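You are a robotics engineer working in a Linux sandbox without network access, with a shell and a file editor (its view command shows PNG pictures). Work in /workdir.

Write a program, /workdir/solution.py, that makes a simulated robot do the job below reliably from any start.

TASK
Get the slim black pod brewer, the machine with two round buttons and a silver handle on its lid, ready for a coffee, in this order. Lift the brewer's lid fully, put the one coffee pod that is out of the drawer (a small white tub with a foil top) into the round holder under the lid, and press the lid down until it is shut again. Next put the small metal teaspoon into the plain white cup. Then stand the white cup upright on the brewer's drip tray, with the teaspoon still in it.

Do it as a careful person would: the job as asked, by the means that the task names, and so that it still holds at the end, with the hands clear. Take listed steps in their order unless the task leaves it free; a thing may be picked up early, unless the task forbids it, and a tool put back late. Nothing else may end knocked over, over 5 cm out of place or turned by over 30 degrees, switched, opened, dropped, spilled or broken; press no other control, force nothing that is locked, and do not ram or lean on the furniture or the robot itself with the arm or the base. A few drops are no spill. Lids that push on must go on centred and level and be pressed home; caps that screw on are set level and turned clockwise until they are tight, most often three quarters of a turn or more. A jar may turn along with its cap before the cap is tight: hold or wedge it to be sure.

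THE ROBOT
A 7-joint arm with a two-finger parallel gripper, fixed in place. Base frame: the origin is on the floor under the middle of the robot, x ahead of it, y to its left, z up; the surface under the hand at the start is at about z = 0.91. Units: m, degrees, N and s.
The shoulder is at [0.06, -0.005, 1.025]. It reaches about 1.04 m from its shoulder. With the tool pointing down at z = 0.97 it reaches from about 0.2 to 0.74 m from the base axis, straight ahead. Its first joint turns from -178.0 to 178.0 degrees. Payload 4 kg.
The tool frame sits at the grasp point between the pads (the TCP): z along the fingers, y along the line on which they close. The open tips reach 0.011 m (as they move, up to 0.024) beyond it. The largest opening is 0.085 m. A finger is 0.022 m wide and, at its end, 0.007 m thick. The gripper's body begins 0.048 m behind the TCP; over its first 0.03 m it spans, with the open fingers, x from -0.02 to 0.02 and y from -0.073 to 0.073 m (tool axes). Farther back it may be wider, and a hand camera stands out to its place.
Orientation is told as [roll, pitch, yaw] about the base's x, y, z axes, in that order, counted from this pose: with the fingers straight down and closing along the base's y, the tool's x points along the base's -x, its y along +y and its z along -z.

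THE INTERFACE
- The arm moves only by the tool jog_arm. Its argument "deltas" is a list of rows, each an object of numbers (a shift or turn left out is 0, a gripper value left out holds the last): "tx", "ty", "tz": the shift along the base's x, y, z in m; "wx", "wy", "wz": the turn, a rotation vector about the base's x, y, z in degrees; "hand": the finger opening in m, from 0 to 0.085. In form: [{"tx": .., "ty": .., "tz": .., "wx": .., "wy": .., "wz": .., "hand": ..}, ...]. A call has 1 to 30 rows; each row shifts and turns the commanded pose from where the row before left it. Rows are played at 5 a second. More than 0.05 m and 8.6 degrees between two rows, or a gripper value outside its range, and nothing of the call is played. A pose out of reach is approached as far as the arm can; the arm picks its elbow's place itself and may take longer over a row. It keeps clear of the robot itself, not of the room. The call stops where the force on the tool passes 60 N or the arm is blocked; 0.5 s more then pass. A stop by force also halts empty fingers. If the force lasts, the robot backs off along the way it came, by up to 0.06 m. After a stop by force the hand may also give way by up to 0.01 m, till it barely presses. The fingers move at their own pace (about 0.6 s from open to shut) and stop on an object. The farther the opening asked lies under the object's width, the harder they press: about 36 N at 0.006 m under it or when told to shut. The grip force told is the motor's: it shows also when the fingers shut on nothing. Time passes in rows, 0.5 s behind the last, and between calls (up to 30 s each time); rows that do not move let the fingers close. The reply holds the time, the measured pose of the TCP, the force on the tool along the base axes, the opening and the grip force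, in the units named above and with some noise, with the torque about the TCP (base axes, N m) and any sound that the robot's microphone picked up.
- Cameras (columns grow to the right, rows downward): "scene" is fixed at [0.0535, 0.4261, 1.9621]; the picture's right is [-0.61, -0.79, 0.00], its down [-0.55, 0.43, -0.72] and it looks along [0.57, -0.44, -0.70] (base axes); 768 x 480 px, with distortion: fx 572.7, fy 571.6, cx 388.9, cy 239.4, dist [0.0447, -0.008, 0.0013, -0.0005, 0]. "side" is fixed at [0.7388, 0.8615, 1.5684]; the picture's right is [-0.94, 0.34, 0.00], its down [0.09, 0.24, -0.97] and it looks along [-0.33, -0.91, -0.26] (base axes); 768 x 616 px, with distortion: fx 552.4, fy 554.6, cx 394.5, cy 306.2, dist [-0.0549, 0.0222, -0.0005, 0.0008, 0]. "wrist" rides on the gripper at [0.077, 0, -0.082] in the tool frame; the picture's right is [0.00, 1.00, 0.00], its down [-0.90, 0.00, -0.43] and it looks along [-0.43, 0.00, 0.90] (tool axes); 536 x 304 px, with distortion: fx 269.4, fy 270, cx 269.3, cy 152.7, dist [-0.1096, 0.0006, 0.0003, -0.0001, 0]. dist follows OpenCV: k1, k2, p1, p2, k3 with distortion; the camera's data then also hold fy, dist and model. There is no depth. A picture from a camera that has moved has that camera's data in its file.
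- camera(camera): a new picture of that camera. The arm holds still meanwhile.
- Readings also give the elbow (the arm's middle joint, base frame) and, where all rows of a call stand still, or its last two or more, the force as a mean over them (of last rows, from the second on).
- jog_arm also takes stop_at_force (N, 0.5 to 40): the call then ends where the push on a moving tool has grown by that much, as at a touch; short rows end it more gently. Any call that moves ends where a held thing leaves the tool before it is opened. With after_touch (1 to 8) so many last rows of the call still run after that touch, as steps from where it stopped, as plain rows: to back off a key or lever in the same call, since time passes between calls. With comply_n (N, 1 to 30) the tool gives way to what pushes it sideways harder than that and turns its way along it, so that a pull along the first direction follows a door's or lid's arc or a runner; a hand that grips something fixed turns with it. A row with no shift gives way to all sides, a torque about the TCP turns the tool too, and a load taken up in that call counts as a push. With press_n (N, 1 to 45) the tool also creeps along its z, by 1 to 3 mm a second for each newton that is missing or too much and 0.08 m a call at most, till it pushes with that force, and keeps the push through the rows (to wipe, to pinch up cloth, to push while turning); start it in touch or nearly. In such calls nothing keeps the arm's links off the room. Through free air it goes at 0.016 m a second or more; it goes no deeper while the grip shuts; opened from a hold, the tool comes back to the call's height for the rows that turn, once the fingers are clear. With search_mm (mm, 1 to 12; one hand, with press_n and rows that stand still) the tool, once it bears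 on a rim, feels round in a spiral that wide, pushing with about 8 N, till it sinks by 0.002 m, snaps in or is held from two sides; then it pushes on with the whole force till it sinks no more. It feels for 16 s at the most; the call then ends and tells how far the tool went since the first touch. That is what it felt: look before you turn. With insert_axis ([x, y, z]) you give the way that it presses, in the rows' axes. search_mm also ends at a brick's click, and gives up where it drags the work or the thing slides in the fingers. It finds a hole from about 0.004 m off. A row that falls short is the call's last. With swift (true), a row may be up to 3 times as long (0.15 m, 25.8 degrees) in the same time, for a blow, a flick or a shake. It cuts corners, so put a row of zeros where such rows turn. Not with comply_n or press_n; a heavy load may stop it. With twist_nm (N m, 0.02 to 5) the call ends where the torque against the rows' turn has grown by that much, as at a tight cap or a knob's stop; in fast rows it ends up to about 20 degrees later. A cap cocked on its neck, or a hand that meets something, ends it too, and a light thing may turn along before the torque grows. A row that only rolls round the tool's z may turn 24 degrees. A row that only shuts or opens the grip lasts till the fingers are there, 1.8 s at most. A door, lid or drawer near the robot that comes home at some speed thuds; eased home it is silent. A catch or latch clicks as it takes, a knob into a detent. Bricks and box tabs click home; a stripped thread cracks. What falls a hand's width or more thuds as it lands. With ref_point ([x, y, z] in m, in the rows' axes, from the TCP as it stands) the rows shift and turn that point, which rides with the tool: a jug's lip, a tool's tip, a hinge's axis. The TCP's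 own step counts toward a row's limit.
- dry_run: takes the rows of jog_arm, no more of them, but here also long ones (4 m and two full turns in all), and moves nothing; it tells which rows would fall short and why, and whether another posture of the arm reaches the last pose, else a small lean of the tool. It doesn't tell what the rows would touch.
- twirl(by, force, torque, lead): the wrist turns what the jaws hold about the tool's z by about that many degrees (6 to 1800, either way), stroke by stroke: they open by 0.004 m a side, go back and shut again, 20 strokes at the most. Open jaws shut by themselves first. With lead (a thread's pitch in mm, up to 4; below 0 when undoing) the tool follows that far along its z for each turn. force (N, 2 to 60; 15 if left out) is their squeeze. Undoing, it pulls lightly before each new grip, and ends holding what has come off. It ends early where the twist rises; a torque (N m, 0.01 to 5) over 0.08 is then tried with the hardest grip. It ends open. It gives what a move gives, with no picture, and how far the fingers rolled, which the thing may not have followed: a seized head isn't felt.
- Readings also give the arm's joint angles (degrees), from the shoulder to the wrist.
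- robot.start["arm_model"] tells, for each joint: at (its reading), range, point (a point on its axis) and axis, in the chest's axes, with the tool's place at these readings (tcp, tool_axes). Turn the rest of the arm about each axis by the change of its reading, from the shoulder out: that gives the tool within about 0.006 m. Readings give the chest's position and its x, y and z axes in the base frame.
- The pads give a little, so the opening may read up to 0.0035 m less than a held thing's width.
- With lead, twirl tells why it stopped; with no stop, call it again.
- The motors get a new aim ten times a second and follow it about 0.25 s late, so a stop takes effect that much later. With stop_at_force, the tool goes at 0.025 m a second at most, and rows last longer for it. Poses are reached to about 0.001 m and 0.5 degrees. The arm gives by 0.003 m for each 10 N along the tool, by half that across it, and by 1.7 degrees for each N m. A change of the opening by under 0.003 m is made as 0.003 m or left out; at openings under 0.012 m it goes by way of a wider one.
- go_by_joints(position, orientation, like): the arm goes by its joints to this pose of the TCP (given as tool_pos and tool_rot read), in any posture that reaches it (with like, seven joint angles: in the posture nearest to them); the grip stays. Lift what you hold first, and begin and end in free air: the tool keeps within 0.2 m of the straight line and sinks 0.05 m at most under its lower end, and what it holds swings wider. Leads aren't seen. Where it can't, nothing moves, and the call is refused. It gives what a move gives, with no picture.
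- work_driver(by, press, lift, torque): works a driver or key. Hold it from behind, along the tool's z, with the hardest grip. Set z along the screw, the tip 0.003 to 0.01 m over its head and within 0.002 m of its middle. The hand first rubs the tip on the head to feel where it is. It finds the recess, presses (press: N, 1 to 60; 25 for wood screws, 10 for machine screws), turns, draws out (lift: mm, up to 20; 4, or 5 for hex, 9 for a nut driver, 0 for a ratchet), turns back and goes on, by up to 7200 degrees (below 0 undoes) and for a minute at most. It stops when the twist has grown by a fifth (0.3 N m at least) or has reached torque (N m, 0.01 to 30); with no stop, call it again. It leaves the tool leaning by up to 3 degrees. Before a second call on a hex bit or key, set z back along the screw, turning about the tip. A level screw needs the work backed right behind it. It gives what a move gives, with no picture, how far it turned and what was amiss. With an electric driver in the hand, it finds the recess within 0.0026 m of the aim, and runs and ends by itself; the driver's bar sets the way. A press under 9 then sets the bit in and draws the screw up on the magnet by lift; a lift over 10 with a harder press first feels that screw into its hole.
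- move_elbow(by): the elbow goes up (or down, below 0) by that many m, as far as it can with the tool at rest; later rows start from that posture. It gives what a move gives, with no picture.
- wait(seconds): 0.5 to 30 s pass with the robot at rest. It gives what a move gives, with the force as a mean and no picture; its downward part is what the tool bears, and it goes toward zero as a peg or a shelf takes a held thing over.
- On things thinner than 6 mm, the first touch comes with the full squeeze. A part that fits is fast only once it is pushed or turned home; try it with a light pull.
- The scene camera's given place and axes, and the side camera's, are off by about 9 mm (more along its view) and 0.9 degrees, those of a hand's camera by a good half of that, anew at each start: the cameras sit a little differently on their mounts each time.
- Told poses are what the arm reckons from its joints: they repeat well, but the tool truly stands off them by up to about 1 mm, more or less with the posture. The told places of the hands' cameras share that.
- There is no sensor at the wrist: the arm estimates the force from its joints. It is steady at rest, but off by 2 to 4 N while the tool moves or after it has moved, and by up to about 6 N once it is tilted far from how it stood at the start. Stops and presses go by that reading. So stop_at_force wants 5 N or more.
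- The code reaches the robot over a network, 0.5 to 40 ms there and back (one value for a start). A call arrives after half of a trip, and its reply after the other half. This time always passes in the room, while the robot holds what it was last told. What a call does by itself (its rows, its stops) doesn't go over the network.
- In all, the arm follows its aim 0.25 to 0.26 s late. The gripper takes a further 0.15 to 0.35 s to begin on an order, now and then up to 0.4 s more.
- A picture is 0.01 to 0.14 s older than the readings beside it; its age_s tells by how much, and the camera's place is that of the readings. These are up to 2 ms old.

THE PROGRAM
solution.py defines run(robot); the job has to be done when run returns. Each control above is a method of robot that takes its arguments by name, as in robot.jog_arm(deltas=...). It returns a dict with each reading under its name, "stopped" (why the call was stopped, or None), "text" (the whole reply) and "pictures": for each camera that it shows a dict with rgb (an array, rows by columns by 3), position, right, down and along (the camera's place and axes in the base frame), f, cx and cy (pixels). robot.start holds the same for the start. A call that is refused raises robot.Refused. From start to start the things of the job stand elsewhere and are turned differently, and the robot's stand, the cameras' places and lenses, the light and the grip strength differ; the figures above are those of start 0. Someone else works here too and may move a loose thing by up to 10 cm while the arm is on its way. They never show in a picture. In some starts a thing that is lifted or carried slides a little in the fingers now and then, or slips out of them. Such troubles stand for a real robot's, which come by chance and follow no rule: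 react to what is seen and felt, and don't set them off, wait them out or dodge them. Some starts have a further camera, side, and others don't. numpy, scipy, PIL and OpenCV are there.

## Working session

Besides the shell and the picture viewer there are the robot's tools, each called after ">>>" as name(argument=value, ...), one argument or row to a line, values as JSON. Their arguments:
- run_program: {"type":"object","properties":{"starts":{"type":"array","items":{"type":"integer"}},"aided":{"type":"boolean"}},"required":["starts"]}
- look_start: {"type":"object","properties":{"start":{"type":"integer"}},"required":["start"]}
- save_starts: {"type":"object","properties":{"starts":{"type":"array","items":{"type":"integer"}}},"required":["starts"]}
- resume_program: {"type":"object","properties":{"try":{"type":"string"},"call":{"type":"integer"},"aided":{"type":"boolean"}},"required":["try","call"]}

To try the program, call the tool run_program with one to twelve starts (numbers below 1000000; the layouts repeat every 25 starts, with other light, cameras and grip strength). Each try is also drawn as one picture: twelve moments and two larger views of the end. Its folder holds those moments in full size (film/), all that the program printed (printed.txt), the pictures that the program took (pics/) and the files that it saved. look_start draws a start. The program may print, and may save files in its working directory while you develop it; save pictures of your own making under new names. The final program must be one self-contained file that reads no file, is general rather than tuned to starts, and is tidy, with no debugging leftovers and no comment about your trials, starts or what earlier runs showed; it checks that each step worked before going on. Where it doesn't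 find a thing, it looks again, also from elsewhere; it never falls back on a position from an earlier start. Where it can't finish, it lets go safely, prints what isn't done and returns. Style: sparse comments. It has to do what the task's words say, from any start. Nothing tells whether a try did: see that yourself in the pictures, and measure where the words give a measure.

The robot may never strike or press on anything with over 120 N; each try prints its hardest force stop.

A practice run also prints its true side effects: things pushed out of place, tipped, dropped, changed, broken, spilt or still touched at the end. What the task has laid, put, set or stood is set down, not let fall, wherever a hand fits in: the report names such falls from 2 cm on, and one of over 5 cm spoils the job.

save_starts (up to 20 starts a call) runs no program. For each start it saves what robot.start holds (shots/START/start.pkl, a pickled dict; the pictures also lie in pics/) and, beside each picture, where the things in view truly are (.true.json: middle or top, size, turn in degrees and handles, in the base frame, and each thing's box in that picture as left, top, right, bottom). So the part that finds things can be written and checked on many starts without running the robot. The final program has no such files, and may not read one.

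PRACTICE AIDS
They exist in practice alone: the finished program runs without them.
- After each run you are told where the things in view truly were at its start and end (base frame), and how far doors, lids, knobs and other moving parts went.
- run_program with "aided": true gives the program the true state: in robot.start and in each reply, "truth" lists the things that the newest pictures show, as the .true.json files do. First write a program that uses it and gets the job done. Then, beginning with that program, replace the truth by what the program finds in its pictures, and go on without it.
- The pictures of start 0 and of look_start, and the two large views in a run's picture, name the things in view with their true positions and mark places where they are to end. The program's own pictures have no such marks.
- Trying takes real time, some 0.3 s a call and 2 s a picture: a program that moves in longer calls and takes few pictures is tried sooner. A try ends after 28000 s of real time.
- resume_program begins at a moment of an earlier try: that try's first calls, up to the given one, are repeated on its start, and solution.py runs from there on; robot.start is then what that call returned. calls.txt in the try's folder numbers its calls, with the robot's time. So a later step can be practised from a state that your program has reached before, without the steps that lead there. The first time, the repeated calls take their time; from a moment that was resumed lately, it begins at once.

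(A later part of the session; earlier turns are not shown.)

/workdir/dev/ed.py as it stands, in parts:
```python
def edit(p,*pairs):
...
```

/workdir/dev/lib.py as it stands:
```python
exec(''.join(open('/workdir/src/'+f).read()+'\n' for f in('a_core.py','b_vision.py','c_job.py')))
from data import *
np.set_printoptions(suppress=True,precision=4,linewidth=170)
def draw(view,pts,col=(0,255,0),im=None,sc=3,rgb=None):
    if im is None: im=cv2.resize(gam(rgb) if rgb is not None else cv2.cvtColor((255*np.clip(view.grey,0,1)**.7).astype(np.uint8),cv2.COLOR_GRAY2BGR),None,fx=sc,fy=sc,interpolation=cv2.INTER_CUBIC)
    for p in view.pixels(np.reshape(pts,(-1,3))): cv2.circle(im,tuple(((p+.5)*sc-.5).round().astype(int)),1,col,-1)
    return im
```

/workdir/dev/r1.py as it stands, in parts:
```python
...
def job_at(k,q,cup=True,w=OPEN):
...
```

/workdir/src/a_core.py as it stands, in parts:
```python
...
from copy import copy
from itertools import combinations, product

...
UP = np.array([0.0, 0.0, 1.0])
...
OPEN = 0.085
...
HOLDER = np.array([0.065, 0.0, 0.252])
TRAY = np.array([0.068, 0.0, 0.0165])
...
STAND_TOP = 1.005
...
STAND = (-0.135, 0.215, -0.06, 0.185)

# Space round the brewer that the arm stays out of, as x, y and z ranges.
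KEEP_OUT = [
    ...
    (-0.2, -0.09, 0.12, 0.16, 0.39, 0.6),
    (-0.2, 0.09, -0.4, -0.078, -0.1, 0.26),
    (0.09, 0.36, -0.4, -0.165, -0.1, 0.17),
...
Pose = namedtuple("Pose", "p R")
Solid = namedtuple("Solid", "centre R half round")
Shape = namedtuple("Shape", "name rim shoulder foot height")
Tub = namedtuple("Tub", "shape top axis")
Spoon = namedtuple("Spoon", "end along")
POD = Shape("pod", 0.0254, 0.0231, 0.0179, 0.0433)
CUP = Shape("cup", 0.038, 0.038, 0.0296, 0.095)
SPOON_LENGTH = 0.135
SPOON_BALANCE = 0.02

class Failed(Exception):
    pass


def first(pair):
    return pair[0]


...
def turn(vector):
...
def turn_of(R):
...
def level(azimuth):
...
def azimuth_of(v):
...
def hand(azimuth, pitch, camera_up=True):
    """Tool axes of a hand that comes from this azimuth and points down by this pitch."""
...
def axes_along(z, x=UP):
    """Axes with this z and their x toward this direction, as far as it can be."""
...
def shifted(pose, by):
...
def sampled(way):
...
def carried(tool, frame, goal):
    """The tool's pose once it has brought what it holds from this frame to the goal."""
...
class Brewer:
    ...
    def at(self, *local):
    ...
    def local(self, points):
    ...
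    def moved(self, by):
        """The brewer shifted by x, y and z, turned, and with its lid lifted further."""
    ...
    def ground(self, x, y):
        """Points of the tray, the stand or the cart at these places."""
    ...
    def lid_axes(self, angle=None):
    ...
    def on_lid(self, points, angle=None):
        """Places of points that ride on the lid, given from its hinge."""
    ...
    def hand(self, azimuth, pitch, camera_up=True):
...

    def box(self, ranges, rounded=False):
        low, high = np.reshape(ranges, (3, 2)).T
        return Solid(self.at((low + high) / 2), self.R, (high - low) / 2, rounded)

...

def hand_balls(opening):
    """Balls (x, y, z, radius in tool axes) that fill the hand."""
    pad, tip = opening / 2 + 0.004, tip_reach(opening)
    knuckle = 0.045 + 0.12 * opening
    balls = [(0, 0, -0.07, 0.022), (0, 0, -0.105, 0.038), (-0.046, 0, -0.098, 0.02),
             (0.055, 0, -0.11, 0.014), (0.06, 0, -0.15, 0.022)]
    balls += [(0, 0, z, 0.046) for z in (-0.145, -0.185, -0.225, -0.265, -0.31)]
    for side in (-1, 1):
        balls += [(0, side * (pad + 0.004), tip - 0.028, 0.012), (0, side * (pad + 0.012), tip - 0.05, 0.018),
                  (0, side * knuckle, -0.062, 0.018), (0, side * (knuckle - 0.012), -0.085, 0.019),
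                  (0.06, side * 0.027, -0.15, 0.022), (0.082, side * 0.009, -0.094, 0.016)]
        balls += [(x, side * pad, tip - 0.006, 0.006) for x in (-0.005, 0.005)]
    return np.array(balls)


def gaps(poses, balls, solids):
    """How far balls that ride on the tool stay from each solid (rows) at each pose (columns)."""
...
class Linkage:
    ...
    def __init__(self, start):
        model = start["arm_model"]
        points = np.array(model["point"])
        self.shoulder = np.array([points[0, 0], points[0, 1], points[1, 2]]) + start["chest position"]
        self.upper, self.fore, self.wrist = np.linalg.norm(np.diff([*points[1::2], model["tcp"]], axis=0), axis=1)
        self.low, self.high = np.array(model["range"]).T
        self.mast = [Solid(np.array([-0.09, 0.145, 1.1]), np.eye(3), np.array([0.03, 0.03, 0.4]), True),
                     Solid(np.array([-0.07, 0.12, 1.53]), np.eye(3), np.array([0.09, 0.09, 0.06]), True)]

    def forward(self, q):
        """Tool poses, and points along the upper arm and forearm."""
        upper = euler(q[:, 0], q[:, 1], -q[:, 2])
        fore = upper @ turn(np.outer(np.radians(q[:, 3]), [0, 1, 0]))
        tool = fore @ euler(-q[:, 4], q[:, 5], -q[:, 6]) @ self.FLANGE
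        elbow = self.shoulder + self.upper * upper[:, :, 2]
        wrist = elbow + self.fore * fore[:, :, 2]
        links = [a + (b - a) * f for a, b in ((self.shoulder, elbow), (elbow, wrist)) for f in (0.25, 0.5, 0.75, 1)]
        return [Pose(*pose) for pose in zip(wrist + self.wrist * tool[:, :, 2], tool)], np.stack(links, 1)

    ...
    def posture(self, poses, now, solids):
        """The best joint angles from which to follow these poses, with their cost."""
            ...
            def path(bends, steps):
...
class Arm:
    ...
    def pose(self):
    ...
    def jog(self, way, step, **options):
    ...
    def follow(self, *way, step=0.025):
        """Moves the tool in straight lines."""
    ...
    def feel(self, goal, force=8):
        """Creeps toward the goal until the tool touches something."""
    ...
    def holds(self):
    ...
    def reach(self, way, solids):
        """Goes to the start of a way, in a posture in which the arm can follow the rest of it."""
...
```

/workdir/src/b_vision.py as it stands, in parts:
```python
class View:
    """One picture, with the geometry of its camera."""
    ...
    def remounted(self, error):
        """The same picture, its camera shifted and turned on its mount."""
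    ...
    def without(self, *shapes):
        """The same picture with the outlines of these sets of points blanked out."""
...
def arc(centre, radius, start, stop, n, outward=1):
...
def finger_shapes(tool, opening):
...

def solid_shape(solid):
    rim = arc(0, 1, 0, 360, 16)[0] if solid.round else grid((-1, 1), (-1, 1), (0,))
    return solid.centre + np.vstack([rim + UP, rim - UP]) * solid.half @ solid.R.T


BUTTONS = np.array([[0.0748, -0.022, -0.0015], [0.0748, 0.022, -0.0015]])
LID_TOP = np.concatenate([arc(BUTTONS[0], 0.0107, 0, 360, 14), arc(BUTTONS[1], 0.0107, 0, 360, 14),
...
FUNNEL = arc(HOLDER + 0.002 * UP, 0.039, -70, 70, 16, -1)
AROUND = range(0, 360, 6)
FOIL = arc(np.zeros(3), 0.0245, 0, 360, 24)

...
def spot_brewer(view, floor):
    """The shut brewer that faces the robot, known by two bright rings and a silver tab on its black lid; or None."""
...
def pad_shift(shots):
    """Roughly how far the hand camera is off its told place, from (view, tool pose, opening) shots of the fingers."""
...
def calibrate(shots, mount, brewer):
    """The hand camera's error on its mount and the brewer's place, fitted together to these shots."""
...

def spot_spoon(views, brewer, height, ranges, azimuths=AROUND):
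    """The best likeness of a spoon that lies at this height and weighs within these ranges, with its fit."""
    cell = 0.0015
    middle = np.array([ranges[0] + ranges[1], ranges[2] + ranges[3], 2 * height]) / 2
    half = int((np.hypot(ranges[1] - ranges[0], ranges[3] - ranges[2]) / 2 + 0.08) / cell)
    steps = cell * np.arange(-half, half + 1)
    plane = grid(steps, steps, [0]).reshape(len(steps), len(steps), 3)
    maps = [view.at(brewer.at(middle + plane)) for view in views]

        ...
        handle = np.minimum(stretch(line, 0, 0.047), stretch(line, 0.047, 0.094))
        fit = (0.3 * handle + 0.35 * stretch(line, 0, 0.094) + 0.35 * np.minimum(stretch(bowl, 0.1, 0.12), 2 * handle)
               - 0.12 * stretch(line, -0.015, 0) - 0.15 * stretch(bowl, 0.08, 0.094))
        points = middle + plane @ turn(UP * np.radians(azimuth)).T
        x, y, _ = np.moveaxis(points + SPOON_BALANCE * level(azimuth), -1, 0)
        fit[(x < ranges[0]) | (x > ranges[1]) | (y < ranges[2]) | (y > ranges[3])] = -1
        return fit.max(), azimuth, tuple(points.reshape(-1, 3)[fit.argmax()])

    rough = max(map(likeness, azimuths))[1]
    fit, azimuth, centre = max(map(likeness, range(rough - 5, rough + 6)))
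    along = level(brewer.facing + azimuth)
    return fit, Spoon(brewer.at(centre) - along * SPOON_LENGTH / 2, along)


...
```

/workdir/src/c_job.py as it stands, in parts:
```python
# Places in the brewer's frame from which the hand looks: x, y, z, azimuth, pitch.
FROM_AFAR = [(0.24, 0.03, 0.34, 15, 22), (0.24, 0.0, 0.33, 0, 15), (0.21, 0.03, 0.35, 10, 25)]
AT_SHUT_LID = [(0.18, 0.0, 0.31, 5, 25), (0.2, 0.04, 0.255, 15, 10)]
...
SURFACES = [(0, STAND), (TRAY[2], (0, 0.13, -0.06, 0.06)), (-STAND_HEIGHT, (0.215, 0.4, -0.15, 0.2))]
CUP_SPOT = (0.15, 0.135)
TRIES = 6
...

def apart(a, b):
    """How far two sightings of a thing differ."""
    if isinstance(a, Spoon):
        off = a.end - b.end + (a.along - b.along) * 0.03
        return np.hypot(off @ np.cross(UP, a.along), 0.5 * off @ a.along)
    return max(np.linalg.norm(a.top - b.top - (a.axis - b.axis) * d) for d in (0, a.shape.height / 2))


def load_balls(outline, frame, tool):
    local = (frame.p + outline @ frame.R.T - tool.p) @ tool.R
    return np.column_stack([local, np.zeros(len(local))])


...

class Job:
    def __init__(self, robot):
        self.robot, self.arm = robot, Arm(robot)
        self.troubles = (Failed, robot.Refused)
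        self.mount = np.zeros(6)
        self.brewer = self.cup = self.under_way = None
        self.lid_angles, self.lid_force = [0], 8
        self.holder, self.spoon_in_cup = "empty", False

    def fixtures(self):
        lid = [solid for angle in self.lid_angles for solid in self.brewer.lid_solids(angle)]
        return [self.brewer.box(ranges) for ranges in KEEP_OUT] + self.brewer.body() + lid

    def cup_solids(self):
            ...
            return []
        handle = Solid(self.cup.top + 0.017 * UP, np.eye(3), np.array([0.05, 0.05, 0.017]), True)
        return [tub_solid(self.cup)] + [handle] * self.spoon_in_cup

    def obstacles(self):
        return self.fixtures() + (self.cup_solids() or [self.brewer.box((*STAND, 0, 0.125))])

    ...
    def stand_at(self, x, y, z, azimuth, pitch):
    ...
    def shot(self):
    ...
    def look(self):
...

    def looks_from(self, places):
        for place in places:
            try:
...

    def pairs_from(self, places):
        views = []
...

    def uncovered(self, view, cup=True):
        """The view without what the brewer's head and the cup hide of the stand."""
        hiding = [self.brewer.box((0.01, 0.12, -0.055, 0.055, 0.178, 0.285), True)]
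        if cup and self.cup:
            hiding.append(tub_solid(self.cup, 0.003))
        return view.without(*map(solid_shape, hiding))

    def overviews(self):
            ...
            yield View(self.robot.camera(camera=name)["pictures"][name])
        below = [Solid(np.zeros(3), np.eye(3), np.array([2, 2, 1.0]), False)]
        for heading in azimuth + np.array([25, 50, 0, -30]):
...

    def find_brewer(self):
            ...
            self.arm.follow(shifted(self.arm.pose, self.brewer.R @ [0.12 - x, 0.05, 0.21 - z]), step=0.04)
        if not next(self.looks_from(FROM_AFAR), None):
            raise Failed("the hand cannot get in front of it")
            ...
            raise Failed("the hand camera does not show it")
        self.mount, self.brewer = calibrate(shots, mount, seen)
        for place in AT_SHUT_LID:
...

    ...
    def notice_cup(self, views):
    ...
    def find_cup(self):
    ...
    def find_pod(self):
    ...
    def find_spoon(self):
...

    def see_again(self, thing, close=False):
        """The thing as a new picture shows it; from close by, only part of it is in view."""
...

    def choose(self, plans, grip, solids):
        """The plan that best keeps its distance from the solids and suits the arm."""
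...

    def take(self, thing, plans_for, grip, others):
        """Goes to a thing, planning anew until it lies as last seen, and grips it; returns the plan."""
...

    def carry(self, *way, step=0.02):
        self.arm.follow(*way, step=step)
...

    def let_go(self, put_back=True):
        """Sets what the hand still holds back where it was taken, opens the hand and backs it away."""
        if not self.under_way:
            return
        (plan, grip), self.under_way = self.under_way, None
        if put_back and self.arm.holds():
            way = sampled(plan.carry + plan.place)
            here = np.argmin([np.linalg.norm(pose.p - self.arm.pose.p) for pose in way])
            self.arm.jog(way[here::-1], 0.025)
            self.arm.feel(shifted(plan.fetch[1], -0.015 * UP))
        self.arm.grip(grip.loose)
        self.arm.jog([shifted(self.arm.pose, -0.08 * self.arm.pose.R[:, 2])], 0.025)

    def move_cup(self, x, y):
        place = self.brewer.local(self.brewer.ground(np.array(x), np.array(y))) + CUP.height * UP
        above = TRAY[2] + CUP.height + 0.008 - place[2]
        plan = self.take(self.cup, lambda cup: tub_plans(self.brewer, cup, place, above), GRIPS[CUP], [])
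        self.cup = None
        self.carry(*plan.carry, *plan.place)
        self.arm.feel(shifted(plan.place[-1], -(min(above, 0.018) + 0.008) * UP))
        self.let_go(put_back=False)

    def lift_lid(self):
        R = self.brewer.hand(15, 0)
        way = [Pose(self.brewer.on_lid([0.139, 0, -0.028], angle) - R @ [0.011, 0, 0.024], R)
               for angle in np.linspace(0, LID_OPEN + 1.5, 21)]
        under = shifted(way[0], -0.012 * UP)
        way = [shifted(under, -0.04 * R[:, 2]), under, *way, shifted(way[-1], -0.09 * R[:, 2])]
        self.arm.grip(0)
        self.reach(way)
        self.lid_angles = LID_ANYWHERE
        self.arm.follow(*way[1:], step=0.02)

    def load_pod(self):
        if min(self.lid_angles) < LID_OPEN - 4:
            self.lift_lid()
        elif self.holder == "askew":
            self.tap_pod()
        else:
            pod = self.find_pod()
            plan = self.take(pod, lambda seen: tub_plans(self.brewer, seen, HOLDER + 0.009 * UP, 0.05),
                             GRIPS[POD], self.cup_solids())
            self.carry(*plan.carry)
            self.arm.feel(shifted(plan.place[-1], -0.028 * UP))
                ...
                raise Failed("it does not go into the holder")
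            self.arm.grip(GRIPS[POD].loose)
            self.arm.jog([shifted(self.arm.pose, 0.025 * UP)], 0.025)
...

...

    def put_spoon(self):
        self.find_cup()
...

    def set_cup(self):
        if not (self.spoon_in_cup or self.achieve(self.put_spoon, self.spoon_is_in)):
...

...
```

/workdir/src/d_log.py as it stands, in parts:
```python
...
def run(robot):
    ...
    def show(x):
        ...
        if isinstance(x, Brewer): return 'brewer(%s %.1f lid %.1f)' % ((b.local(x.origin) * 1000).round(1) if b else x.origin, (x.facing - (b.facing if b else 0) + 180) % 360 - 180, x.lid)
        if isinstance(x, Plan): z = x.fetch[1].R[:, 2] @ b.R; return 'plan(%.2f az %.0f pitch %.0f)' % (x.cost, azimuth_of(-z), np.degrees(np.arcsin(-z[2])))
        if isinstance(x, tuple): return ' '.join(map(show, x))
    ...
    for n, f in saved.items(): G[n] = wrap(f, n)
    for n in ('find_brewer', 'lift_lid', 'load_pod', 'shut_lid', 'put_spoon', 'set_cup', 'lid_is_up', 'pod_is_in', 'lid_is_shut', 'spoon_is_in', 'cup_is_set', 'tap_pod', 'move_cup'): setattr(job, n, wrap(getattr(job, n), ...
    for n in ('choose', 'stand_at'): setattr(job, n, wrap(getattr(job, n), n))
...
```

```bash
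cd /workdir && cat dev/ed.py && cp -r src dev/src_v1 && python - <<'E'
import sys;sys.path.insert(0,'dev')
from ed import edit
edit('src/a_core.py',
('# Space round the brewer that the arm stays out of, as x, y and z ranges.','# Space round the brewer that the arm stays out of: x, y and z ranges, and the radius of rounded corners.'),
('(-0.2, 0.09, -0.4, -0.078, -0.1, 0.26),','(-0.2, 0.086, -0.4, -0.081, -0.1, 0.26, 0.045),'),
('Solid = namedtuple("Solid", "centre R half round")','Solid = namedtuple("Solid", "centre R half corner")'),
('class Failed(Exception):\n    pass\n','class Failed(Exception):\n    pass\n\n\nclass HemmedIn(Failed):\n    pass\n'),
(('    def box(self, ranges, rounded=False):','def hand_balls'),'''    def box(self, x0, x1, y0, y1, z0, z1, corner=0.0):
        low, high = np.array([[x0, y0, z0], [x1, y1, z1]])
        return Solid(self.at((low + high) / 2), self.R, (high - low) / 2, corner)

    def body(self):
        return [self.box(-0.133, 0.133, -0.058, 0.058, 0, TRAY[2]),
                self.box(-0.133, 0.003, -0.058, 0.058, 0, 0.2),
                self.box(-0.133, 0.02, -0.058, 0.058, 0.185, 0.255),
                self.box(-0.127, -0.03, -0.048, 0.048, 0.2, 0.29, 0.048),
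                self.box(0.011, 0.119, -0.054, 0.054, 0.196, 0.252, 0.054),
                self.box(0.017, 0.113, -0.048, 0.048, 0.188, 0.2, 0.048),
                self.box(0.053, 0.077, -0.012, 0.012, 0.165, 0.19, 0.012)]

    def lid_solids(self, angle):
        parts = [((0.07, 0, -0.0175), (0.06, 0.06, 0.015), 0.06),
                 ((0.015, 0, -0.0175), (0.025, 0.045, 0.015), 0),
                 ((0.138, 0, -0.024), (0.015, 0.025, 0.004), 0)]
        return [Solid(self.on_lid(centre, angle), self.lid_axes(angle), np.array(half), corner)
                for centre, half, corner in parts]


def cylinder(centre, radius, height, axis=UP):
    return Solid(np.array(centre), axes_along(axis), np.array([radius, radius, height / 2]), radius)


def tub_solid(tub, margin=0.0):
    shape = tub.shape
    return cylinder(tub.top - tub.axis * shape.height / 2, shape.rim + margin, shape.height + 2 * margin, tub.axis)


def distance(points, solid):
    def from_corner(a, b):
        return np.hypot(np.maximum(a, 0), np.maximum(b, 0)) + np.minimum(np.maximum(a, b), 0)

    d = np.abs((points - solid.centre) @ solid.R) - solid.half
    return from_corner(from_corner(d[..., 0] + solid.corner, d[..., 1] + solid.corner) - solid.corner, d[..., 2])


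'''),
(('        self.mast = [Solid','    def forward'),'''        self.mast = [cylinder((-0.09, 0.145, 1.1), 0.03, 0.8), cylinder((-0.07, 0.12, 1.53), 0.09, 0.12)]

'''))
edit('src/b_vision.py',
(('def solid_shape','BUTTONS = '),'''def cylinder_shape(solid):
    rim = arc(0, 1, 0, 360, 16)[0]
    return solid.centre + np.vstack([rim + UP, rim - UP]) * solid.half @ solid.R.T


'''))
E
sed -n '/^def distance/,/^def gaps/p' src/a_core.py | head -20
```

```text
def edit(p,*pairs):
    p='/workdir/src/'+p;s=open(p).read()
    for a,b in pairs:
        if isinstance(a,tuple): i=s.index(a[0]);a=s[i:s.index(a[1],i)]
        assert a in s,a
        s=s.replace(a,b)
    open(p,'w').write(s)
def distance(points, solid):
    d = np.abs((points - solid.centre) @ solid.R)
    if solid.round:
        d = np.stack([np.hypot(d[..., 0], d[..., 1]) - solid.half[0], d[..., 2] - solid.half[2]], -1)
    else:
        d = d - solid.half
    return np.linalg.norm(np.maximum(d, 0), axis=-1) + np.minimum(d.max(-1), 0)


def hand_balls(opening):
    """Balls (x, y, z, radius in tool axes) that fill the hand."""
    pad, tip = opening / 2 + 0.004, tip_reach(opening)
    knuckle = 0.045 + 0.12 * opening
    balls = [(0, 0, -0.07, 0.022), (0, 0, -0.105, 0.038), (-0.046, 0, -0.098, 0.02),
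             (0.055, 0, -0.11, 0.014), (0.06, 0, -0.15, 0.022)]
    balls += [(0, 0, z, 0.046) for z in (-0.145, -0.185, -0.225, -0.265, -0.31)]
    for side in (-1, 1):
        balls += [(0, side * (pad + 0.004), tip - 0.028, 0.012), (0, side * (pad + 0.012), tip - 0.05, 0.018),
                  (0, side * knuckle, -0.062, 0.018), (0, side * (knuckle - 0.012), -0.085, 0.019),
                  (0.06, side * 0.027, -0.15, 0.022), (0.082, side * 0.009, -0.094, 0.016)]Traceback (most recent call last):
  File "<stdin>", line 3, in <module>
  File "/workdir/dev/ed.py", line 2, in edit
    p='/workdir/src/'+p;s=open(p).read()
                          ~~~~^^^
FileNotFoundError: [Errno 2] No such file or directory: '/workdir/src/src/a_core.py'
```

```bash
cd /workdir && python - <<'E'
import sys;sys.path.insert(0,'dev')
from ed import edit
edit('a_core.py',
('# Space round the brewer that the arm stays out of, as x, y and z ranges.','# Space round the brewer that the arm stays out of: x, y and z ranges, and the radius of rounded corners.'),
('(-0.2, 0.09, -0.4, -0.078, -0.1, 0.26),','(-0.2, 0.086, -0.4, -0.081, -0.1, 0.26, 0.045),'),
('Solid = namedtuple("Solid", "centre R half round")','Solid = namedtuple("Solid", "centre R half corner")'),
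('class Failed(Exception):\n    pass\n','class Failed(Exception):\n    pass\n\n\nclass HemmedIn(Failed):\n    pass\n'),
(('    def box(self, ranges, rounded=False):','def hand_balls'),'''    def box(self, x0, x1, y0, y1, z0, z1, corner=0.0):
        low, high = np.array([[x0, y0, z0], [x1, y1, z1]])
        return Solid(self.at((low + high) / 2), self.R, (high - low) / 2, corner)

    def body(self):
        return [self.box(-0.133, 0.133, -0.058, 0.058, 0, TRAY[2]),
                self.box(-0.133, 0.003, -0.058, 0.058, 0, 0.2),
                self.box(-0.133, 0.02, -0.058, 0.058, 0.185, 0.255),
                self.box(-0.127, -0.03, -0.048, 0.048, 0.2, 0.29, 0.048),
                self.box(0.011, 0.119, -0.054, 0.054, 0.196, 0.252, 0.054),
                self.box(0.017, 0.113, -0.048, 0.048, 0.188, 0.2, 0.048),
                self.box(0.053, 0.077, -0.012, 0.012, 0.165, 0.19, 0.012)]

    def lid_solids(self, angle):
        parts = [((0.07, 0, -0.0175), (0.06, 0.06, 0.015), 0.06),
                 ((0.015, 0, -0.0175), (0.025, 0.045, 0.015), 0),
                 ((0.138, 0, -0.024), (0.015, 0.025, 0.004), 0)]
        return [Solid(self.on_lid(centre, angle), self.lid_axes(angle), np.array(half), corner)
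                for centre, half, corner in parts]


def cylinder(centre, radius, height, axis=UP):
    return Solid(np.array(centre), axes_along(axis), np.array([radius, radius, height / 2]), radius)


def tub_solid(tub, margin=0.0):
    shape = tub.shape
    return cylinder(tub.top - tub.axis * shape.height / 2, shape.rim + margin, shape.height + 2 * margin, tub.axis)


def distance(points, solid):
    def from_corner(a, b):
        return np.hypot(np.maximum(a, 0), np.maximum(b, 0)) + np.minimum(np.maximum(a, b), 0)

    d = np.abs((points - solid.centre) @ solid.R) - solid.half
    return from_corner(from_corner(d[..., 0] + solid.corner, d[..., 1] + solid.corner) - solid.corner, d[..., 2])


'''),
(('        self.mast = [Solid','    def forward'),'''        self.mast = [cylinder((-0.09, 0.145, 1.1), 0.03, 0.8), cylinder((-0.07, 0.12, 1.53), 0.09, 0.12)]

'''))
edit('b_vision.py',
(('def solid_shape','BUTTONS = '),'''def cylinder_shape(solid):
    rim = arc(0, 1, 0, 360, 16)[0]
    return solid.centre + np.vstack([rim + UP, rim - UP]) * solid.half @ solid.R.T


'''))
edit('c_job.py',
(('CUP_SPOT = ','def apart'),'''CUP_SPOTS = np.array([(0.15, 0.135), (0.172, 0.01)])
SPOON_SPOT = np.array([0.015, 0.14, 0.002])
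TRIES = 8

Grip = namedtuple("Grip", "tight loose pitches rise reaches")
GRIPS = {POD: Grip(0.037, 0.05, (11, 8, 22, 34), 0.0045, ((0.07, 0.008), (0.062, 0.013))),
         CUP: Grip(0.068, OPEN, (5, 14), -0.025, ((OPEN, 0.003),))}
SPOON_OUTLINE = np.array([(-x, y * side, 0) for side in (-1, 1) for x, y in (
    (0, 0.004), (0.02, 0.014), (0.05, 0.004), (0.08, 0.004), (0.11, 0.004), (SPOON_LENGTH, 0.004))])
# The tool's poses on its way to a thing and as it grips, the thing's frame then, and the finger openings.
Grasp = namedtuple("Grasp", "cost fetch tool frame outline wide tight loose")
Plan = namedtuple("Plan", "cost grasp carry place")


'''),
(('def load_balls','class Job'),'''def tub_grasps(brewer, tub):
    shape, grip, lying = tub.shape, GRIPS[tub.shape], abs(tub.axis[2]) < 0.7
    outline = np.vstack([arc(0, shape.shoulder, 0, 360, 10)[0], arc(-shape.height * UP, shape.foot, 0, 360, 8)[0]])
    axes = axes_along(tub.axis, UP if lying else brewer.R[:, 0])
    for azimuth, pitch, camera_up, (wide, back) in product(
            (5, 13, -3, 22, -12, 35, -25, 55, 80), grip.pitches, (True, False)[:1 + lying], grip.reaches):
        frame = Pose(tub.top, axes @ turn(UP * np.radians(azimuth)))
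        R = frame.R @ hand(0, pitch, camera_up)
        tool = Pose(tub.top + grip.rise * tub.axis - back * R[:, 2], R)
        yield Grasp(0.004 * abs(azimuth - 5) + 0.01 * abs(pitch - grip.pitches[0]) + 60 * back,
                    [shifted(tool, -0.065 * R[:, 2]), tool], tool, frame, outline, wide, grip.tight, grip.loose)


def tub_plans(brewer, place, above, grasp):
    """Ways to bring a tub, upright, this far above the place for its top."""
    frame = grasp.frame
    low = brewer.local(frame.p + grasp.outline @ frame.R.T)[:, 2].min()
    lift = 0.09 - low if frame.R[2, 2] < 0.7 else 0.005 if low > 0.008 else TRAY[2] + 0.008 - low
    lifted = shifted(frame, lift * UP)
    for heading, out in product((5, 25, 50), (0, max(0.17 - brewer.local(frame.p)[0], 0.02))):
        upright = brewer.R @ turn(UP * np.radians(heading))
        over = Pose(brewer.at(place + above * UP), upright)
        way = [lifted, shifted(lifted, out * brewer.R[:, 0]), shifted(over, (0.17 - place[0]) * brewer.R[:, 0]),
               over, Pose(brewer.at(place + min(above, 0.018) * UP), upright)]
        way = [carried(grasp.tool, frame, pose) for pose in way]
        yield Plan(0.004 * heading + out, grasp, way[:4], way[4:])


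def spoon_grasps(spoon):
    """Grasps on the handle; skewed fingers turn the spoon into line as they shut."""
    for pitch, camera_up, hold, skew in product((71, 62, 80, 90, 102, 115), (False, True),
                                                (0.029, 0.02, 0.04, 0.055, 0.08), (0, -20, 20, -40, 40)):
        along, spot = level(azimuth_of(spoon.along) + skew), spoon.end + hold * spoon.along
        R = hand(azimuth_of(along), pitch, camera_up)
        corner = 0.023 * R[:, 2] - 0.008 * R[:, 0] * np.sign(R[2, 0])
        tool = Pose(spot - 0.002 * UP - corner, R)
        yield Grasp(0.01 * abs(pitch - 71) + 0.3 * camera_up + 15 * abs(hold - 0.029) + 0.02 * abs(skew),
                    [shifted(tool, 0.04 * along - 0.075 * R[:, 2]), shifted(tool, 0.012 * UP)], tool,
                    Pose(spot + (SPOON_LENGTH - hold) * along, axes_along(UP, along)), SPOON_OUTLINE,
                    0.034 + 0.0003 * abs(skew), 0.0, 0.025)


def spoon_plans(brewer, cup, grasp):
    """Ways to stand the spoon in the cup, bowl first."""
    tool, frame = grasp.tool, grasp.frame
    high = shifted(tool, UP * (cup.top[2] + 0.025 - frame.p[2]) + 0.015 * brewer.R[:, 1])
    for heading, beside in product((110, 125, 90, 60, 30), ((-0.05, -0.015, 0.06), (-0.04, 0.02, 0.07))):
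        tipped = brewer.R @ turn(UP * np.radians(heading)) @ turn([0, np.radians(63), 0])
        way = [carried(tool, frame, Pose(cup.top + rise * UP + out * level(brewer.facing + heading), tipped))
               for rise, out in ((0.02, 0), (0.03 - CUP.height, 0.011), (0.012 - CUP.height, 0.014))]
        yield Plan(0.003 * abs(heading - 110) + 5 * beside[1] + 0.1, grasp,
                   [shifted(tool, 0.025 * UP), high, Pose(cup.top + brewer.R @ beside, tool.R), way[0]], way[1:])


def relaying_plans(brewer, grasp):
    """Ways to lay the spoon down where there is room to take it by the end of its handle."""
    for heading in (90, 45, 0, 135, 180):
        along = level(brewer.facing + heading)
        laid = Pose(brewer.at(SPOON_SPOT) + along * SPOON_LENGTH / 2, axes_along(UP, along))
        laid = carried(grasp.tool, grasp.frame, laid)
        lifted = Pose(np.append(grasp.tool.p[:2], max(grasp.tool.p[2], laid.p[2]) + 0.022), grasp.tool.R)
        yield Plan(0.3 * np.linalg.norm(turn_of(laid.R @ lifted.R.T)), grasp,
                   [lifted, shifted(laid, 0.022 * UP)], [shifted(laid, 0.01 * UP)])


'''),
('self.brewer.box(ranges) for','self.brewer.box(*ranges) for'),
('handle = Solid(self.cup.top + 0.017 * UP, np.eye(3), np.array([0.05, 0.05, 0.017]), True)\n        return [tub_solid(self.cup)] + [handle] * self.spoon_in_cup',
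 'return [tub_solid(self.cup)] + [cylinder(self.cup.top + 0.017 * UP, 0.05, 0.034)] * self.spoon_in_cup'),
('self.brewer.box((*STAND, 0, 0.125))','self.brewer.box(*STAND, 0, 0.125)'),
('self.brewer.box((0.01, 0.12, -0.055, 0.055, 0.178, 0.285), True)','self.brewer.box(0.01, 0.12, -0.055, 0.055, 0.178, 0.285, 0.055)'),
('map(solid_shape','map(cylinder_shape'),
('[Solid(np.zeros(3), np.eye(3), np.array([2, 2, 1.0]), False)]','[cylinder((0, 0, 0), 2, 2)]'),
(('    def choose(self','    def take(self'),'''    def choose(self, grasps, plans_for, solids):
        """The plan that best keeps its distance from the solids and suits the arm."""
        def strain(gap):
            return 40 * np.maximum(0.015 - gap, 0).sum() if gap.min() > 0.001 else np.inf

        def awkwardness(way):
            return 0.3 * self.arm.linkage.posture(sampled(way), self.arm.joints, solids)[0]

        best = (np.inf, None)
        for grasp in sorted(grasps, key=first):
            if grasp.cost > best[0]:
                break
            fetch_gap = gaps(sampled(grasp.fetch), hand_balls(grasp.wide), solids).min(1)
            if grasp.cost + strain(fetch_gap) >= best[0] or grasp.cost + awkwardness(grasp.fetch) >= best[0]:
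                continue
            load = (grasp.frame.p + grasp.outline @ grasp.frame.R.T - grasp.tool.p) @ grasp.tool.R
            load, tight = np.column_stack([load, np.zeros(len(load))]), hand_balls(grasp.tight + 0.006)
            touching = np.maximum(0.004 - gaps([grasp.tool], load, solids), 0)
            for plan in plans_for(grasp):
                gap = np.min([fetch_gap, (gaps(sampled(plan.carry), load, solids) + touching).min(1),
                              gaps(sampled(plan.carry + plan.place), tight, solids).min(1)], 0)
                cost = grasp.cost + plan.cost + strain(gap)
                if cost < best[0]:
                    best = min(best, (cost + awkwardness(grasp.fetch + plan.carry + plan.place), plan), key=first)
        if not best[1]:
            raise HemmedIn("the hand cannot get at it")
        return best[1]

'''))
E
cd dev && cat > p5.py <<'E'
from lib import *
from r1 import *
from functools import partial
import time,sys
Q={0:[40,30,0,70,60,100,-100],1:[50,20,0,80,60,100,-100],2:[54,2,-34,106,63,80,-105]}
def tr(j,grasps,plans,sol,ref=None):
    B=j.brewer
    try:
        p=j.choose(grasps,plans,sol);G=p.grasp;z=G.tool.R[:,2]@B.R
        g=np.minimum(gaps(sampled(G.fetch),hand_balls(G.wide),sol).min(1),gaps(sampled(p.carry+p.place),hand_balls(G.tight+.006),sol).min(1))
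        if ref: return '%3.0f/%-3.0f%s%2.0f%3.0f'%((azimuth_of(G.frame.R[:,0]@B.R)-ref[0]+180)%360-180,np.degrees(np.arccos(-G.tool.R[:,2]@G.frame.R[:,0])),'d' if G.tool.R[:,0]@G.frame.R[:,0]>0 else 'u',1000*(.135-(G.frame.p-G.tool.p-.023*G.tool.R[:,2])@G.frame.R[:,0]),g.min()*1000)
        return '%4.0f/%-3.0f%s%3.0f'%(azimuth_of(-z),np.degrees(np.arcsin(-z[2])),'n' if G.wide<.065 else ' ',g.min()*1000)
    except Failed as e: return '    ---     ' if not ref else '     ---     '
if __name__=='__main__':
  what=sys.argv[1]
  for n in map(int,sys.argv[2]):
    j=job_at(n,Q[n]);B=j.brewer;print('layout',n);t0=time.time()
    if len(sys.argv)>3:j.cup=Tub(CUP,B.at(*CUP_SPOTS[1],.095),UP)
    if what=='pod':
        j.lid_angles=[80];ys=(-.035,-.015,0,.015,.035,.08,.12)
        print('     ',*['%12.3f'%y for y in ys])
        for x in (.026,.03,.05,.09,.115,.165,.19):
            print('%.3f'%x,*[tr(j,tub_grasps(B,Tub(POD,B.ground(np.array(x),np.array(y))+POD.height*UP,UP)),partial(tub_plans,B,HOLDER+.009*UP,.05),j.fixtures()+j.cup_solids()) if np.linalg.norm([x,y]-B.local(j.cup.top)[:2])>.062 else ' '*12 for y in ys],flush=True)
    if what=='cup':
        ys=(.0,.04,.07,.098,.115,.135,.16)
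        print('     ',*['%12.3f'%y for y in ys])
        for x in (.045,.088,.12,.15,.19):
            print('%.3f'%x,*[tr(j,tub_grasps(B,Tub(CUP,B.at(x,y,.095),UP)),partial(tub_plans,B,np.array([*CUP_SPOTS[0],.095]),.0245),j.fixtures()) if y>.09 or x>.16 else ' '*12 for y in ys],flush=True)
    if what in('spoon','relay'):
        c=[(.127,90),(.145,90),(.135,65),(.135,115),(.135,-90),(.1,0),(.14,0),(.1,180),(.14,180)]
        print('      ',*['%8.3f/%-4d'%x for x in c])
        for x in (-.085,-.06,-.04,.015,.05,.075,.095):
            gr=lambda y,a:[g for g in spoon_grasps(Spoon(B.at(x,y,.002)-.0675*level(B.facing+a),level(B.facing+a)))]
            print('%6.3f'%x,*[tr(j,gr(y,a),partial(spoon_plans,B,j.cup) if what=='spoon' else partial(relaying_plans,B),j.fixtures()+j.cup_solids(),[a]) for y,a in c],flush=True)
    print(time.time()-t0)
E
(python p5.py pod 0 > /tmp/a.txt; python p5.py relay 0 >> /tmp/a.txt) &  python p5.py spoon 02 >/tmp/c.txt; wait; cat /tmp/a.txt /tmp/c.txt
```

```text
layout 0
            -0.035       -0.015        0.000        0.015        0.035        0.080        0.120
0.026   13/11 n  2   13/11    3    5/11    3   -3/11    3  -12/11    3     ---          ---     
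0.030   13/11 n  2    5/8  n  2   -3/11    3   -3/11    3  -12/11    3     ---          ---     
0.050    5/11    2    5/8    13    5/11   13   -3/8    13  -12/8     8     ---          ---     
0.090    5/11   14    5/11   14    5/11   14   -3/11   14  -12/11    3     ---                  
0.115    5/11   14    5/11   14    5/11   14   -3/11   14  -12/11    7     ---                  
0.165    5/11   14    5/11   14    5/11   14    5/11   14    5/11   14                          
0.190    5/11   14    5/11   14    5/11   14    5/11   14    5/11   14  -12/11    7             
45.303839683532715
layout 0
          0.127/90      0.145/90      0.135/65      0.135/115     0.135/-90     0.100/0       0.140/0       0.100/180     0.140/180 
-0.085 -20/62 d22  9 -20/62 d22 10 -20/62 d33 10 -40/62 d22 10      ---       40/62 d33  5   0/62 d22 10      ---        0/102d28  5
-0.060   0/62 d22 10   0/62 d22 10   0/62 d22 10 -20/62 d22 10      ---       40/62 d22  5   0/71 d12 10      ---        0/102d37  5
-0.040   0/62 d22 10   0/71 d21 10   0/71 d21 10 -20/71 d21 10  40/80 u21  9  40/62 d22  5   0/71 d12 10      ---        0/102d37  5
 0.015   0/62 d22 10   0/71 d21 10   0/62 d22 10   0/71 d21 10 -20/102d37  5  40/62 d22  8   0/80 d21  9      ---        0/90 d21  9
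 0.050  20/62 d22  3   0/62 d73 10   0/71 d21  5   0/62 d48 10  40/90 u47  5  40/71 d12  7  20/71 u21 10      ---      -40/80 d47  9
 0.075  40/71 d72  1  20/62 d73  6      ---        0/62 d73 10      ---       40/80 d21  3  20/80 d12  3      ---      -40/71 d72 10
 0.095      ---           ---           ---           ---           ---           ---           ---           ---           ---     
53.61131286621094
layout 0
          0.127/90      0.145/90      0.135/65      0.135/115     0.135/-90     0.100/0       0.140/0       0.100/180     0.140/180 
-0.085      ---      -20/62 d13  7 -20/62 d13  2 -40/62 d13  7 -20/115d27  7      ---        0/62 d13  2      ---        0/115d27  9
-0.060      ---        0/62 d13  7   0/62 d13  7 -20/62 d13  7   0/115d27  9  40/62 d13  5   0/71 d21  7      ---        0/115d27  9
-0.040   0/62 d13  6   0/62 d13  7   0/71 d21  7 -20/62 d13  7   0/115d27  9  40/62 d13  5   0/71 d12 13      ---        0/102d28  6
 0.015   0/62 d13  7   0/71 d21  7   0/71 d21  7   0/71 d21  7   0/90 u12 12  40/71 d21  1   0/71 u12 13      ---        0/90 d12 12
 0.050  20/62 d13  4  20/62 d13  4   0/71 d21  5      ---        0/90 u12 12  40/71 d12  7  20/71 u12 14      ---           ---     
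 0.075      ---           ---           ---           ---        0/115d27  9  40/80 d21  3  20/80 u12 13      ---           ---     
 0.095      ---           ---           ---           ---           ---           ---       40/90 d12  6      ---           ---     
111.89225435256958
layout 2
          0.127/90      0.145/90      0.135/65      0.135/115     0.135/-90     0.100/0       0.140/0       0.100/180     0.140/180 
-0.085      ---      -20/62 d13  7 -20/62 d13  2 -40/62 d13  7 -20/115d27  7      ---           ---           ---        0/115d27  9
-0.060      ---        0/62 d13  7   0/62 d13  7 -20/62 d13  7   0/115d27  9  40/62 u13  2   0/62 u13  2      ---        0/115d27  9
-0.040   0/62 d13  6   0/62 d13  7   0/71 d21  7 -20/62 d13  7   0/115d27  9  40/62 u13  3   0/71 u21  7      ---        0/102d28  6
 0.015   0/62 d13  7   0/71 d21  7   0/71 d21  7   0/71 d21  7   0/90 u12 12  40/62 u13  3   0/71 u12 13      ---        0/90 d12 12
 0.050  20/62 d13  4  20/62 d13  4   0/71 d21  5      ---        0/90 u12 12  40/62 u13  3  20/71 u12 14      ---           ---     
 0.075      ---           ---           ---           ---        0/115d27  9  40/80 d21  3  20/80 u12 13      ---           ---     
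 0.095      ---           ---           ---           ---           ---           ---       40/90 d12  6      ---           ---     
97.9574465751648
```

```bash
cd /workdir/dev; (python p5.py pod 1 aside > /tmp/a.txt; python p5.py spoon 1 aside >> /tmp/a.txt) &  python p5.py spoon 02 aside >/tmp/c.txt; wait; cat /tmp/a.txt /tmp/c.txt
```

```text
Still running in the background as job /tmp/bash_jobs.1000/f715c27b9320 (pid 5305).
```

```bash
sleep 60; cat /tmp/a.txt /tmp/c.txt
```

```text
layout 1
            -0.035       -0.015        0.000        0.015        0.035        0.080        0.120
0.026     ---          ---          ---          ---          ---          ---         5/34   14
0.030     ---          ---          ---          ---          ---          ---         5/34   14
0.050     ---          ---          ---          ---          ---          ---         5/34   14
0.090     ---          ---          ---          ---          ---        55/34   11   13/34   14
0.115     ---          ---                                    ---        55/34    7   13/34   13
0.165                                                                      ---         5/11   14
0.190                                                                    35/34    7   -3/11   14
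15.19247817993164
layout 1
          0.127/90      0.145/90      0.135/65      0.135/115     0.135/-90     0.100/0       0.140/0       0.100/180     0.140/180 
-0.085      ---           ---           ---           ---           ---           ---           ---           ---           ---     
-0.060      ---           ---           ---           ---           ---           ---           ---           ---           ---     
-0.040      ---           ---           ---           ---           ---           ---           ---           ---           ---     
 0.015      ---           ---           ---           ---           ---           ---           ---           ---           ---     
 0.050      ---           ---           ---           ---           ---           ---           ---           ---           ---     
 0.075      ---           ---           ---           ---           ---           ---           ---           ---           ---     
 0.095      ---           ---           ---           ---           ---           ---           ---           ---           ---     
406.59715604782104
layout 0
          0.127/90      0.145/90      0.135/65      0.135/115     0.135/-90     0.100/0       0.140/0       0.100/180     0.140/180 
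-0.085      ---           ---           ---           ---           ---           ---           ---           ---           ---     
-0.060      ---           ---           ---           ---           ---           ---           ---           ---           ---     
-0.040      ---           ---           ---           ---           ---           ---           ---           ---           ---     
 0.015      ---           ---           ---           ---           ---           ---           ---           ---           ---     
 0.050      ---           ---           ---           ---           ---           ---           ---           ---           ---     
 0.075      ---           ---           ---           ---           ---           ---           ---           ---           ---     
 0.095      ---           ---           ---           ---           ---           ---           ---           ---           ---     
391.0583744049072
layout 2
          0.127/90      0.145/90      0.135/65      0.135/115     0.135/-90     0.100/0       0.140/0       0.100/180     0.140/180 
-0.085      ---           ---           ---           ---           ---           ---           ---           ---           ---     
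-0.060      ---           ---           ---           ---           ---           ---           ---           ---           ---     
-0.040      ---           ---           ---           ---           ---           ---           ---           ---           ---     
 0.015      ---           ---           ---           ---           ---           ---           ---           ---           ---     
 0.050      ---           ---           ---           ---           ---           ---           ---           ---           ---     
 0.075      ---           ---           ---           ---           ---           ---           ---           ---           ---     
```

```bash
cd /workdir && pkill -f p5.py; python - <<'E'
import sys;sys.path.insert(0,'dev')
from ed import edit
edit('a_core.py',('from itertools import','from functools import partial\nfrom itertools import'))
edit('c_job.py',
('FROM_AFAR = [(0.24, 0.03, 0.34, 15, 22), (0.24, 0.0, 0.33, 0, 15), (0.21, 0.03, 0.35, 10, 25)]',
 'FROM_AFAR = [(0.24, 0.03, 0.34, 15, 22), (0.21, 0.07, 0.35, 28, 25), (0.19, 0.02, 0.37, 10, 32),\n             (0.16, 0.11, 0.37, 42, 30), (0.24, 0.0, 0.33, 0, 15)]'),
('CUP_SPOTS = np.array([(0.15, 0.135), (0.172, 0.01)])','CUP_SPOT, CUP_ASIDE = (0.15, 0.135), (0.172, 0.01)'),
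(('        if not next(self.looks_from(FROM_AFAR), None):','        self.mount, self.brewer = calibrate(shots, mount, seen)'),'''        for _ in self.visits(FROM_AFAR):
            shots = [self.shot()]
            self.arm.grip(0)
            shots.append(self.shot())
            mount = pad_shift(shots)
            seen = spot_brewer(shots[0][0].remounted(mount), STAND_TOP)
            if seen:
                break
        else:
            raise Failed("the hand camera does not show it")
'''),
(('    def looks_from(self','    def pairs_from'),'''    def visits(self, places):
        """Stops with the hand open at each of these places that it can get to."""
        for place in places:
            try:
                self.stand_at(*place)
            except self.troubles:
                continue
            self.arm.grip(OPEN)
            yield place

    def looks_from(self, places):
        return (self.look() for _ in self.visits(places))

'''),
(('    def see_again(self','    def choose(self'),'''    def see_again(self, thing, least=0.5):
        view = self.look()
        if isinstance(thing, Spoon):
            x, y, z = self.brewer.local(thing.end + thing.along * (SPOON_LENGTH / 2 + SPOON_BALANCE))
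            fit, seen = spot_spoon([self.uncovered(view)], self.brewer, z, (x - 0.06, x + 0.06, y - 0.06, y + 0.06))
            fit -= 0.15
        else:
            if thing.shape is POD:
                self.notice_cup([view])
            fit, seen = self.spot([view], thing.shape, thing)
        if fit < least:
            raise Failed("a thing is no longer where it was seen")
        return seen

'''),
(('    def take(self','    def carry(self'),'''    def take(self, thing, plans_for, others):
        """Goes to a thing, planning anew until it lies as last seen, and grips it; returns the plan."""
        is_spoon = isinstance(thing, Spoon)
        for _ in range(5):
            grasps = spoon_grasps(thing) if is_spoon else tub_grasps(self.brewer, thing)
            plan = self.choose(grasps, plans_for, self.fixtures() + others())
            fetch, wide = plan.grasp.fetch, plan.grasp.wide
            self.arm.grip(wide)
            self.reach(fetch + plan.carry + plan.place)
            before, thing = thing, self.see_again(thing)
            if apart(before, thing) < 0.003 and all(gaps(sampled(fetch), hand_balls(wide), [s]).min() > 0 for s in others()):
                break
        else:
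            raise Failed("it does not keep still")
        self.under_way = plan
        self.arm.follow(fetch[1], step=0.015)
        if is_spoon:
            self.arm.feel(shifted(fetch[1], -0.02 * UP))
            self.arm.jog([shifted(self.arm.pose, 0.001 * UP)], 0.002)
        elif apart(thing, self.see_again(thing, 0.25)) > 0.009:
            raise Failed("it has moved")
        self.arm.grip(plan.grasp.tight)
        if not self.arm.holds():
            raise Failed("the fingers shut on nothing")
        return plan

'''),
(('    def let_go(self','    def lift_lid'),'''    def let_go(self, put_back=True):
        """Sets what the hand still holds back where it was taken, opens the hand and backs it away."""
        if not self.under_way:
            return
        plan, self.under_way = self.under_way, None
        if put_back and self.arm.holds():
            way = sampled(plan.carry + plan.place)
            here = np.argmin([np.linalg.norm(pose.p - self.arm.pose.p) for pose in way])
            self.arm.jog(way[here::-1], 0.025)
            self.arm.feel(shifted(plan.grasp.tool, -0.008 * UP))
        self.arm.grip(plan.grasp.loose)
        self.arm.jog([shifted(self.arm.pose, -0.08 * self.arm.pose.R[:, 2])], 0.025)

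    def set_down(self, plan, drop):
        self.carry(*plan.carry, *plan.place)
        self.arm.feel(shifted(plan.place[-1], -(drop + 0.008) * UP))
        self.let_go(put_back=False)

    def move_cup(self, x, y, *others):
        place = self.brewer.local(self.brewer.ground(np.array(x), np.array(y))) + CUP.height * UP
        above = TRAY[2] + CUP.height + 0.008 - place[2]
        plan = self.take(self.cup, partial(tub_plans, self.brewer, place, above), lambda: list(others))
        self.cup = None
        self.set_down(plan, min(above, 0.018))

    def relay_spoon(self):
        """Lays the spoon where it is easy to take; the cup is set aside if it is in the way."""
        plans_for = partial(relaying_plans, self.brewer)
        try:
            plan = self.take(self.find_spoon(), plans_for, self.cup_solids)
        except HemmedIn:
            self.move_cup(*CUP_ASIDE)
            self.find_cup()
            plan = self.take(self.find_spoon(), plans_for, self.cup_solids)
        self.set_down(plan, 0.01)

'''),
(('            pod = self.find_pod()','            self.carry(*plan.carry)'),'''            plan = self.take_pod()
'''),
('    def load_pod(self):','''    def take_pod(self):
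        """Takes the pod; the cup is moved first if it is in the way."""
        pod, plans_for = self.find_pod(), partial(tub_plans, self.brewer, HOLDER + 0.009 * UP, 0.05)
        try:
            return self.take(pod, plans_for, self.cup_solids)
        except HemmedIn:
            pod = self.find_pod()
            spot = CUP_SPOT if self.brewer.local(pod.top)[1] < 0.06 else CUP_ASIDE
            if not self.cup or np.linalg.norm(self.brewer.local(self.cup.top)[:2] - spot) < 0.015:
                raise
            self.move_cup(*spot, tub_solid(pod))
            return self.take(self.find_pod(), plans_for, self.cup_solids)

    def load_pod(self):'''),
('self.arm.grip(GRIPS[POD].loose)','self.arm.grip(plan.grasp.loose)'),
('''        self.reach(way)
        self.arm.follow(*way[1:-1], step=0.015)
        self.arm.feel(way[-1], self.lid_force)
        self.arm.follow(shifted(way[-2], 0.01 * UP - 0.03 * R[:, 2]))
''','''        away = shifted(way[-2], 0.01 * UP - 0.03 * R[:, 2])
        self.reach(way + [away])
        self.arm.follow(*way[1:-1], step=0.015)
        self.arm.feel(way[-1], self.lid_force)
        self.arm.jog([away], 0.025)
'''),
(('    def put_spoon(self','    def set_cup'),'''    def take_spoon(self):
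        self.find_cup()
        x, y, _ = self.brewer.local(self.cup.top)
        if self.cup.axis[2] < 0.99 or x < 0.125 or y < 0.11:
            self.move_cup(*CUP_SPOT)
            self.find_cup()
        return self.take(self.find_spoon(), partial(spoon_plans, self.brewer, self.cup), self.cup_solids)

    def put_spoon(self):
        try:
            plan = self.take_spoon()
        except HemmedIn:
            self.relay_spoon()
            plan = self.take_spoon()
        self.carry(*plan.carry[:3])
        before, self.cup = self.cup, self.see_again(self.cup, 0.25)
        if apart(before, self.cup) > 0.012:
            raise Failed("the cup has moved")
        correction = (self.cup.top - before.top) * [1, 1, 0]
        self.carry(*[shifted(pose, correction) for pose in plan.carry[3:] + plan.place], step=0.015)
        self.arm.grip(plan.grasp.loose)
        self.arm.follow(shifted(self.arm.pose, 0.02 * UP - 0.04 * self.arm.pose.R[:, 2]))
        self.under_way, self.spoon_in_cup = None, True

'''))
edit('b_vision.py',('ranges, azimuths=AROUND):','ranges):'),('max(map(likeness, azimuths))','max(map(likeness, range(0, 360, 6)))'),('AROUND = range(0, 360, 6)\n',''))
edit('d_log.py',("z = x.fetch[1].R[:, 2] @ b.R; return 'plan(%.2f az %.0f pitch %.0f)' % (x.cost,","z = x.grasp.tool.R[:, 2] @ b.R; return 'plan(%.2f az %.0f pitch %.0f)' % (x.cost + x.grasp.cost,"),("'tap_pod', 'move_cup')","'tap_pod', 'move_cup', 'relay_spoon')"))
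E
./build.sh d_log.py; cd dev; cat > r4.py <<'E'
from lib import *
from r1 import *
rng=np.random.default_rng(0)
for n in range(3):
    j=job_at(n,[0,10,0,80,0,90,-160],False);B0=j.brewer;R=[]
    for k in range(60):
        j.brewer=b=B0.moved(np.array([*rng.uniform(-.04,.04,2),0,rng.uniform(-5,5),0]));S=j.obstacles()
        R.append([j.arm.linkage.posture([Pose(b.at(*p[:3]),b.hand(*p[3:]))],j.arm.joints,S)[1] is not None for p in FROM_AFAR])
    R=np.array(R);print(n,R.mean(0),R.sum(1).min())
E
python r4.py
cat > r5.py <<'E'
from lib import *
from r1 import *
import glob,os
for run in sorted(glob.glob('/workdir/runs/01[56]_*')):
    S=shots(os.path.basename(run));out=[]
    for i,s in enumerate(S):
        T=s['truth']
        if s['tag']!='see_again' or T['brewer lid']['now']<70: continue
        t=T['pod brewer'];j=job_at(0,[0,10,0,80,0,90,-160],False);j.brewer=B=Brewer([*t['centre'][:2],1.005],t['yaw']-90)
        v=View(s['pic']).remounted(np.array(s['mount'])).without(*finger_shapes(Pose(np.array(s['p']),np.array(s['R'])),s['w']))
        f,c=j.spot([v],CUP);out.append('%.2f/%.0f'%(f,1000*np.linalg.norm(c.top-c.axis*.0475-T['coffee cup']['centre'])))
    print(os.path.basename(run),*out)
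E
python r5.py
```

```text
0 [1.     1.     0.8167 1.     0.8833] 3
1 [0.7167 0.9667 0.9167 1.     0.8667] 2
2 [0.7167 0.6    1.     1.     0.6833] 2
015_start0 0.33/114 0.07/260
015_start12 0.60/0 0.36/84
015_start18 0.13/272 0.09/292
015_start19 0.27/122 0.17/125
015_start20 0.32/50 0.25/272
015_start4 0.28/68 0.20/247
015_start5 0.28/106 0.29/279
015_start6 0.21/316 0.23/272
015_start9 0.21/309 0.21/134
016_start10 0.23/313 0.19/305
016_start11 0.44/284 0.20/260
016_start12 0.19/105 0.27/274 0.17/268 0.18/275
016_start13 0.16/274 0.31/136 0.12/258
016_start14 0.24/312 0.28/312 0.34/262 0.29/275
016_start21 0.28/311 0.09/132
016_start7 0.19/273 0.20/308
016_start8 0.23/314 0.26/272
```

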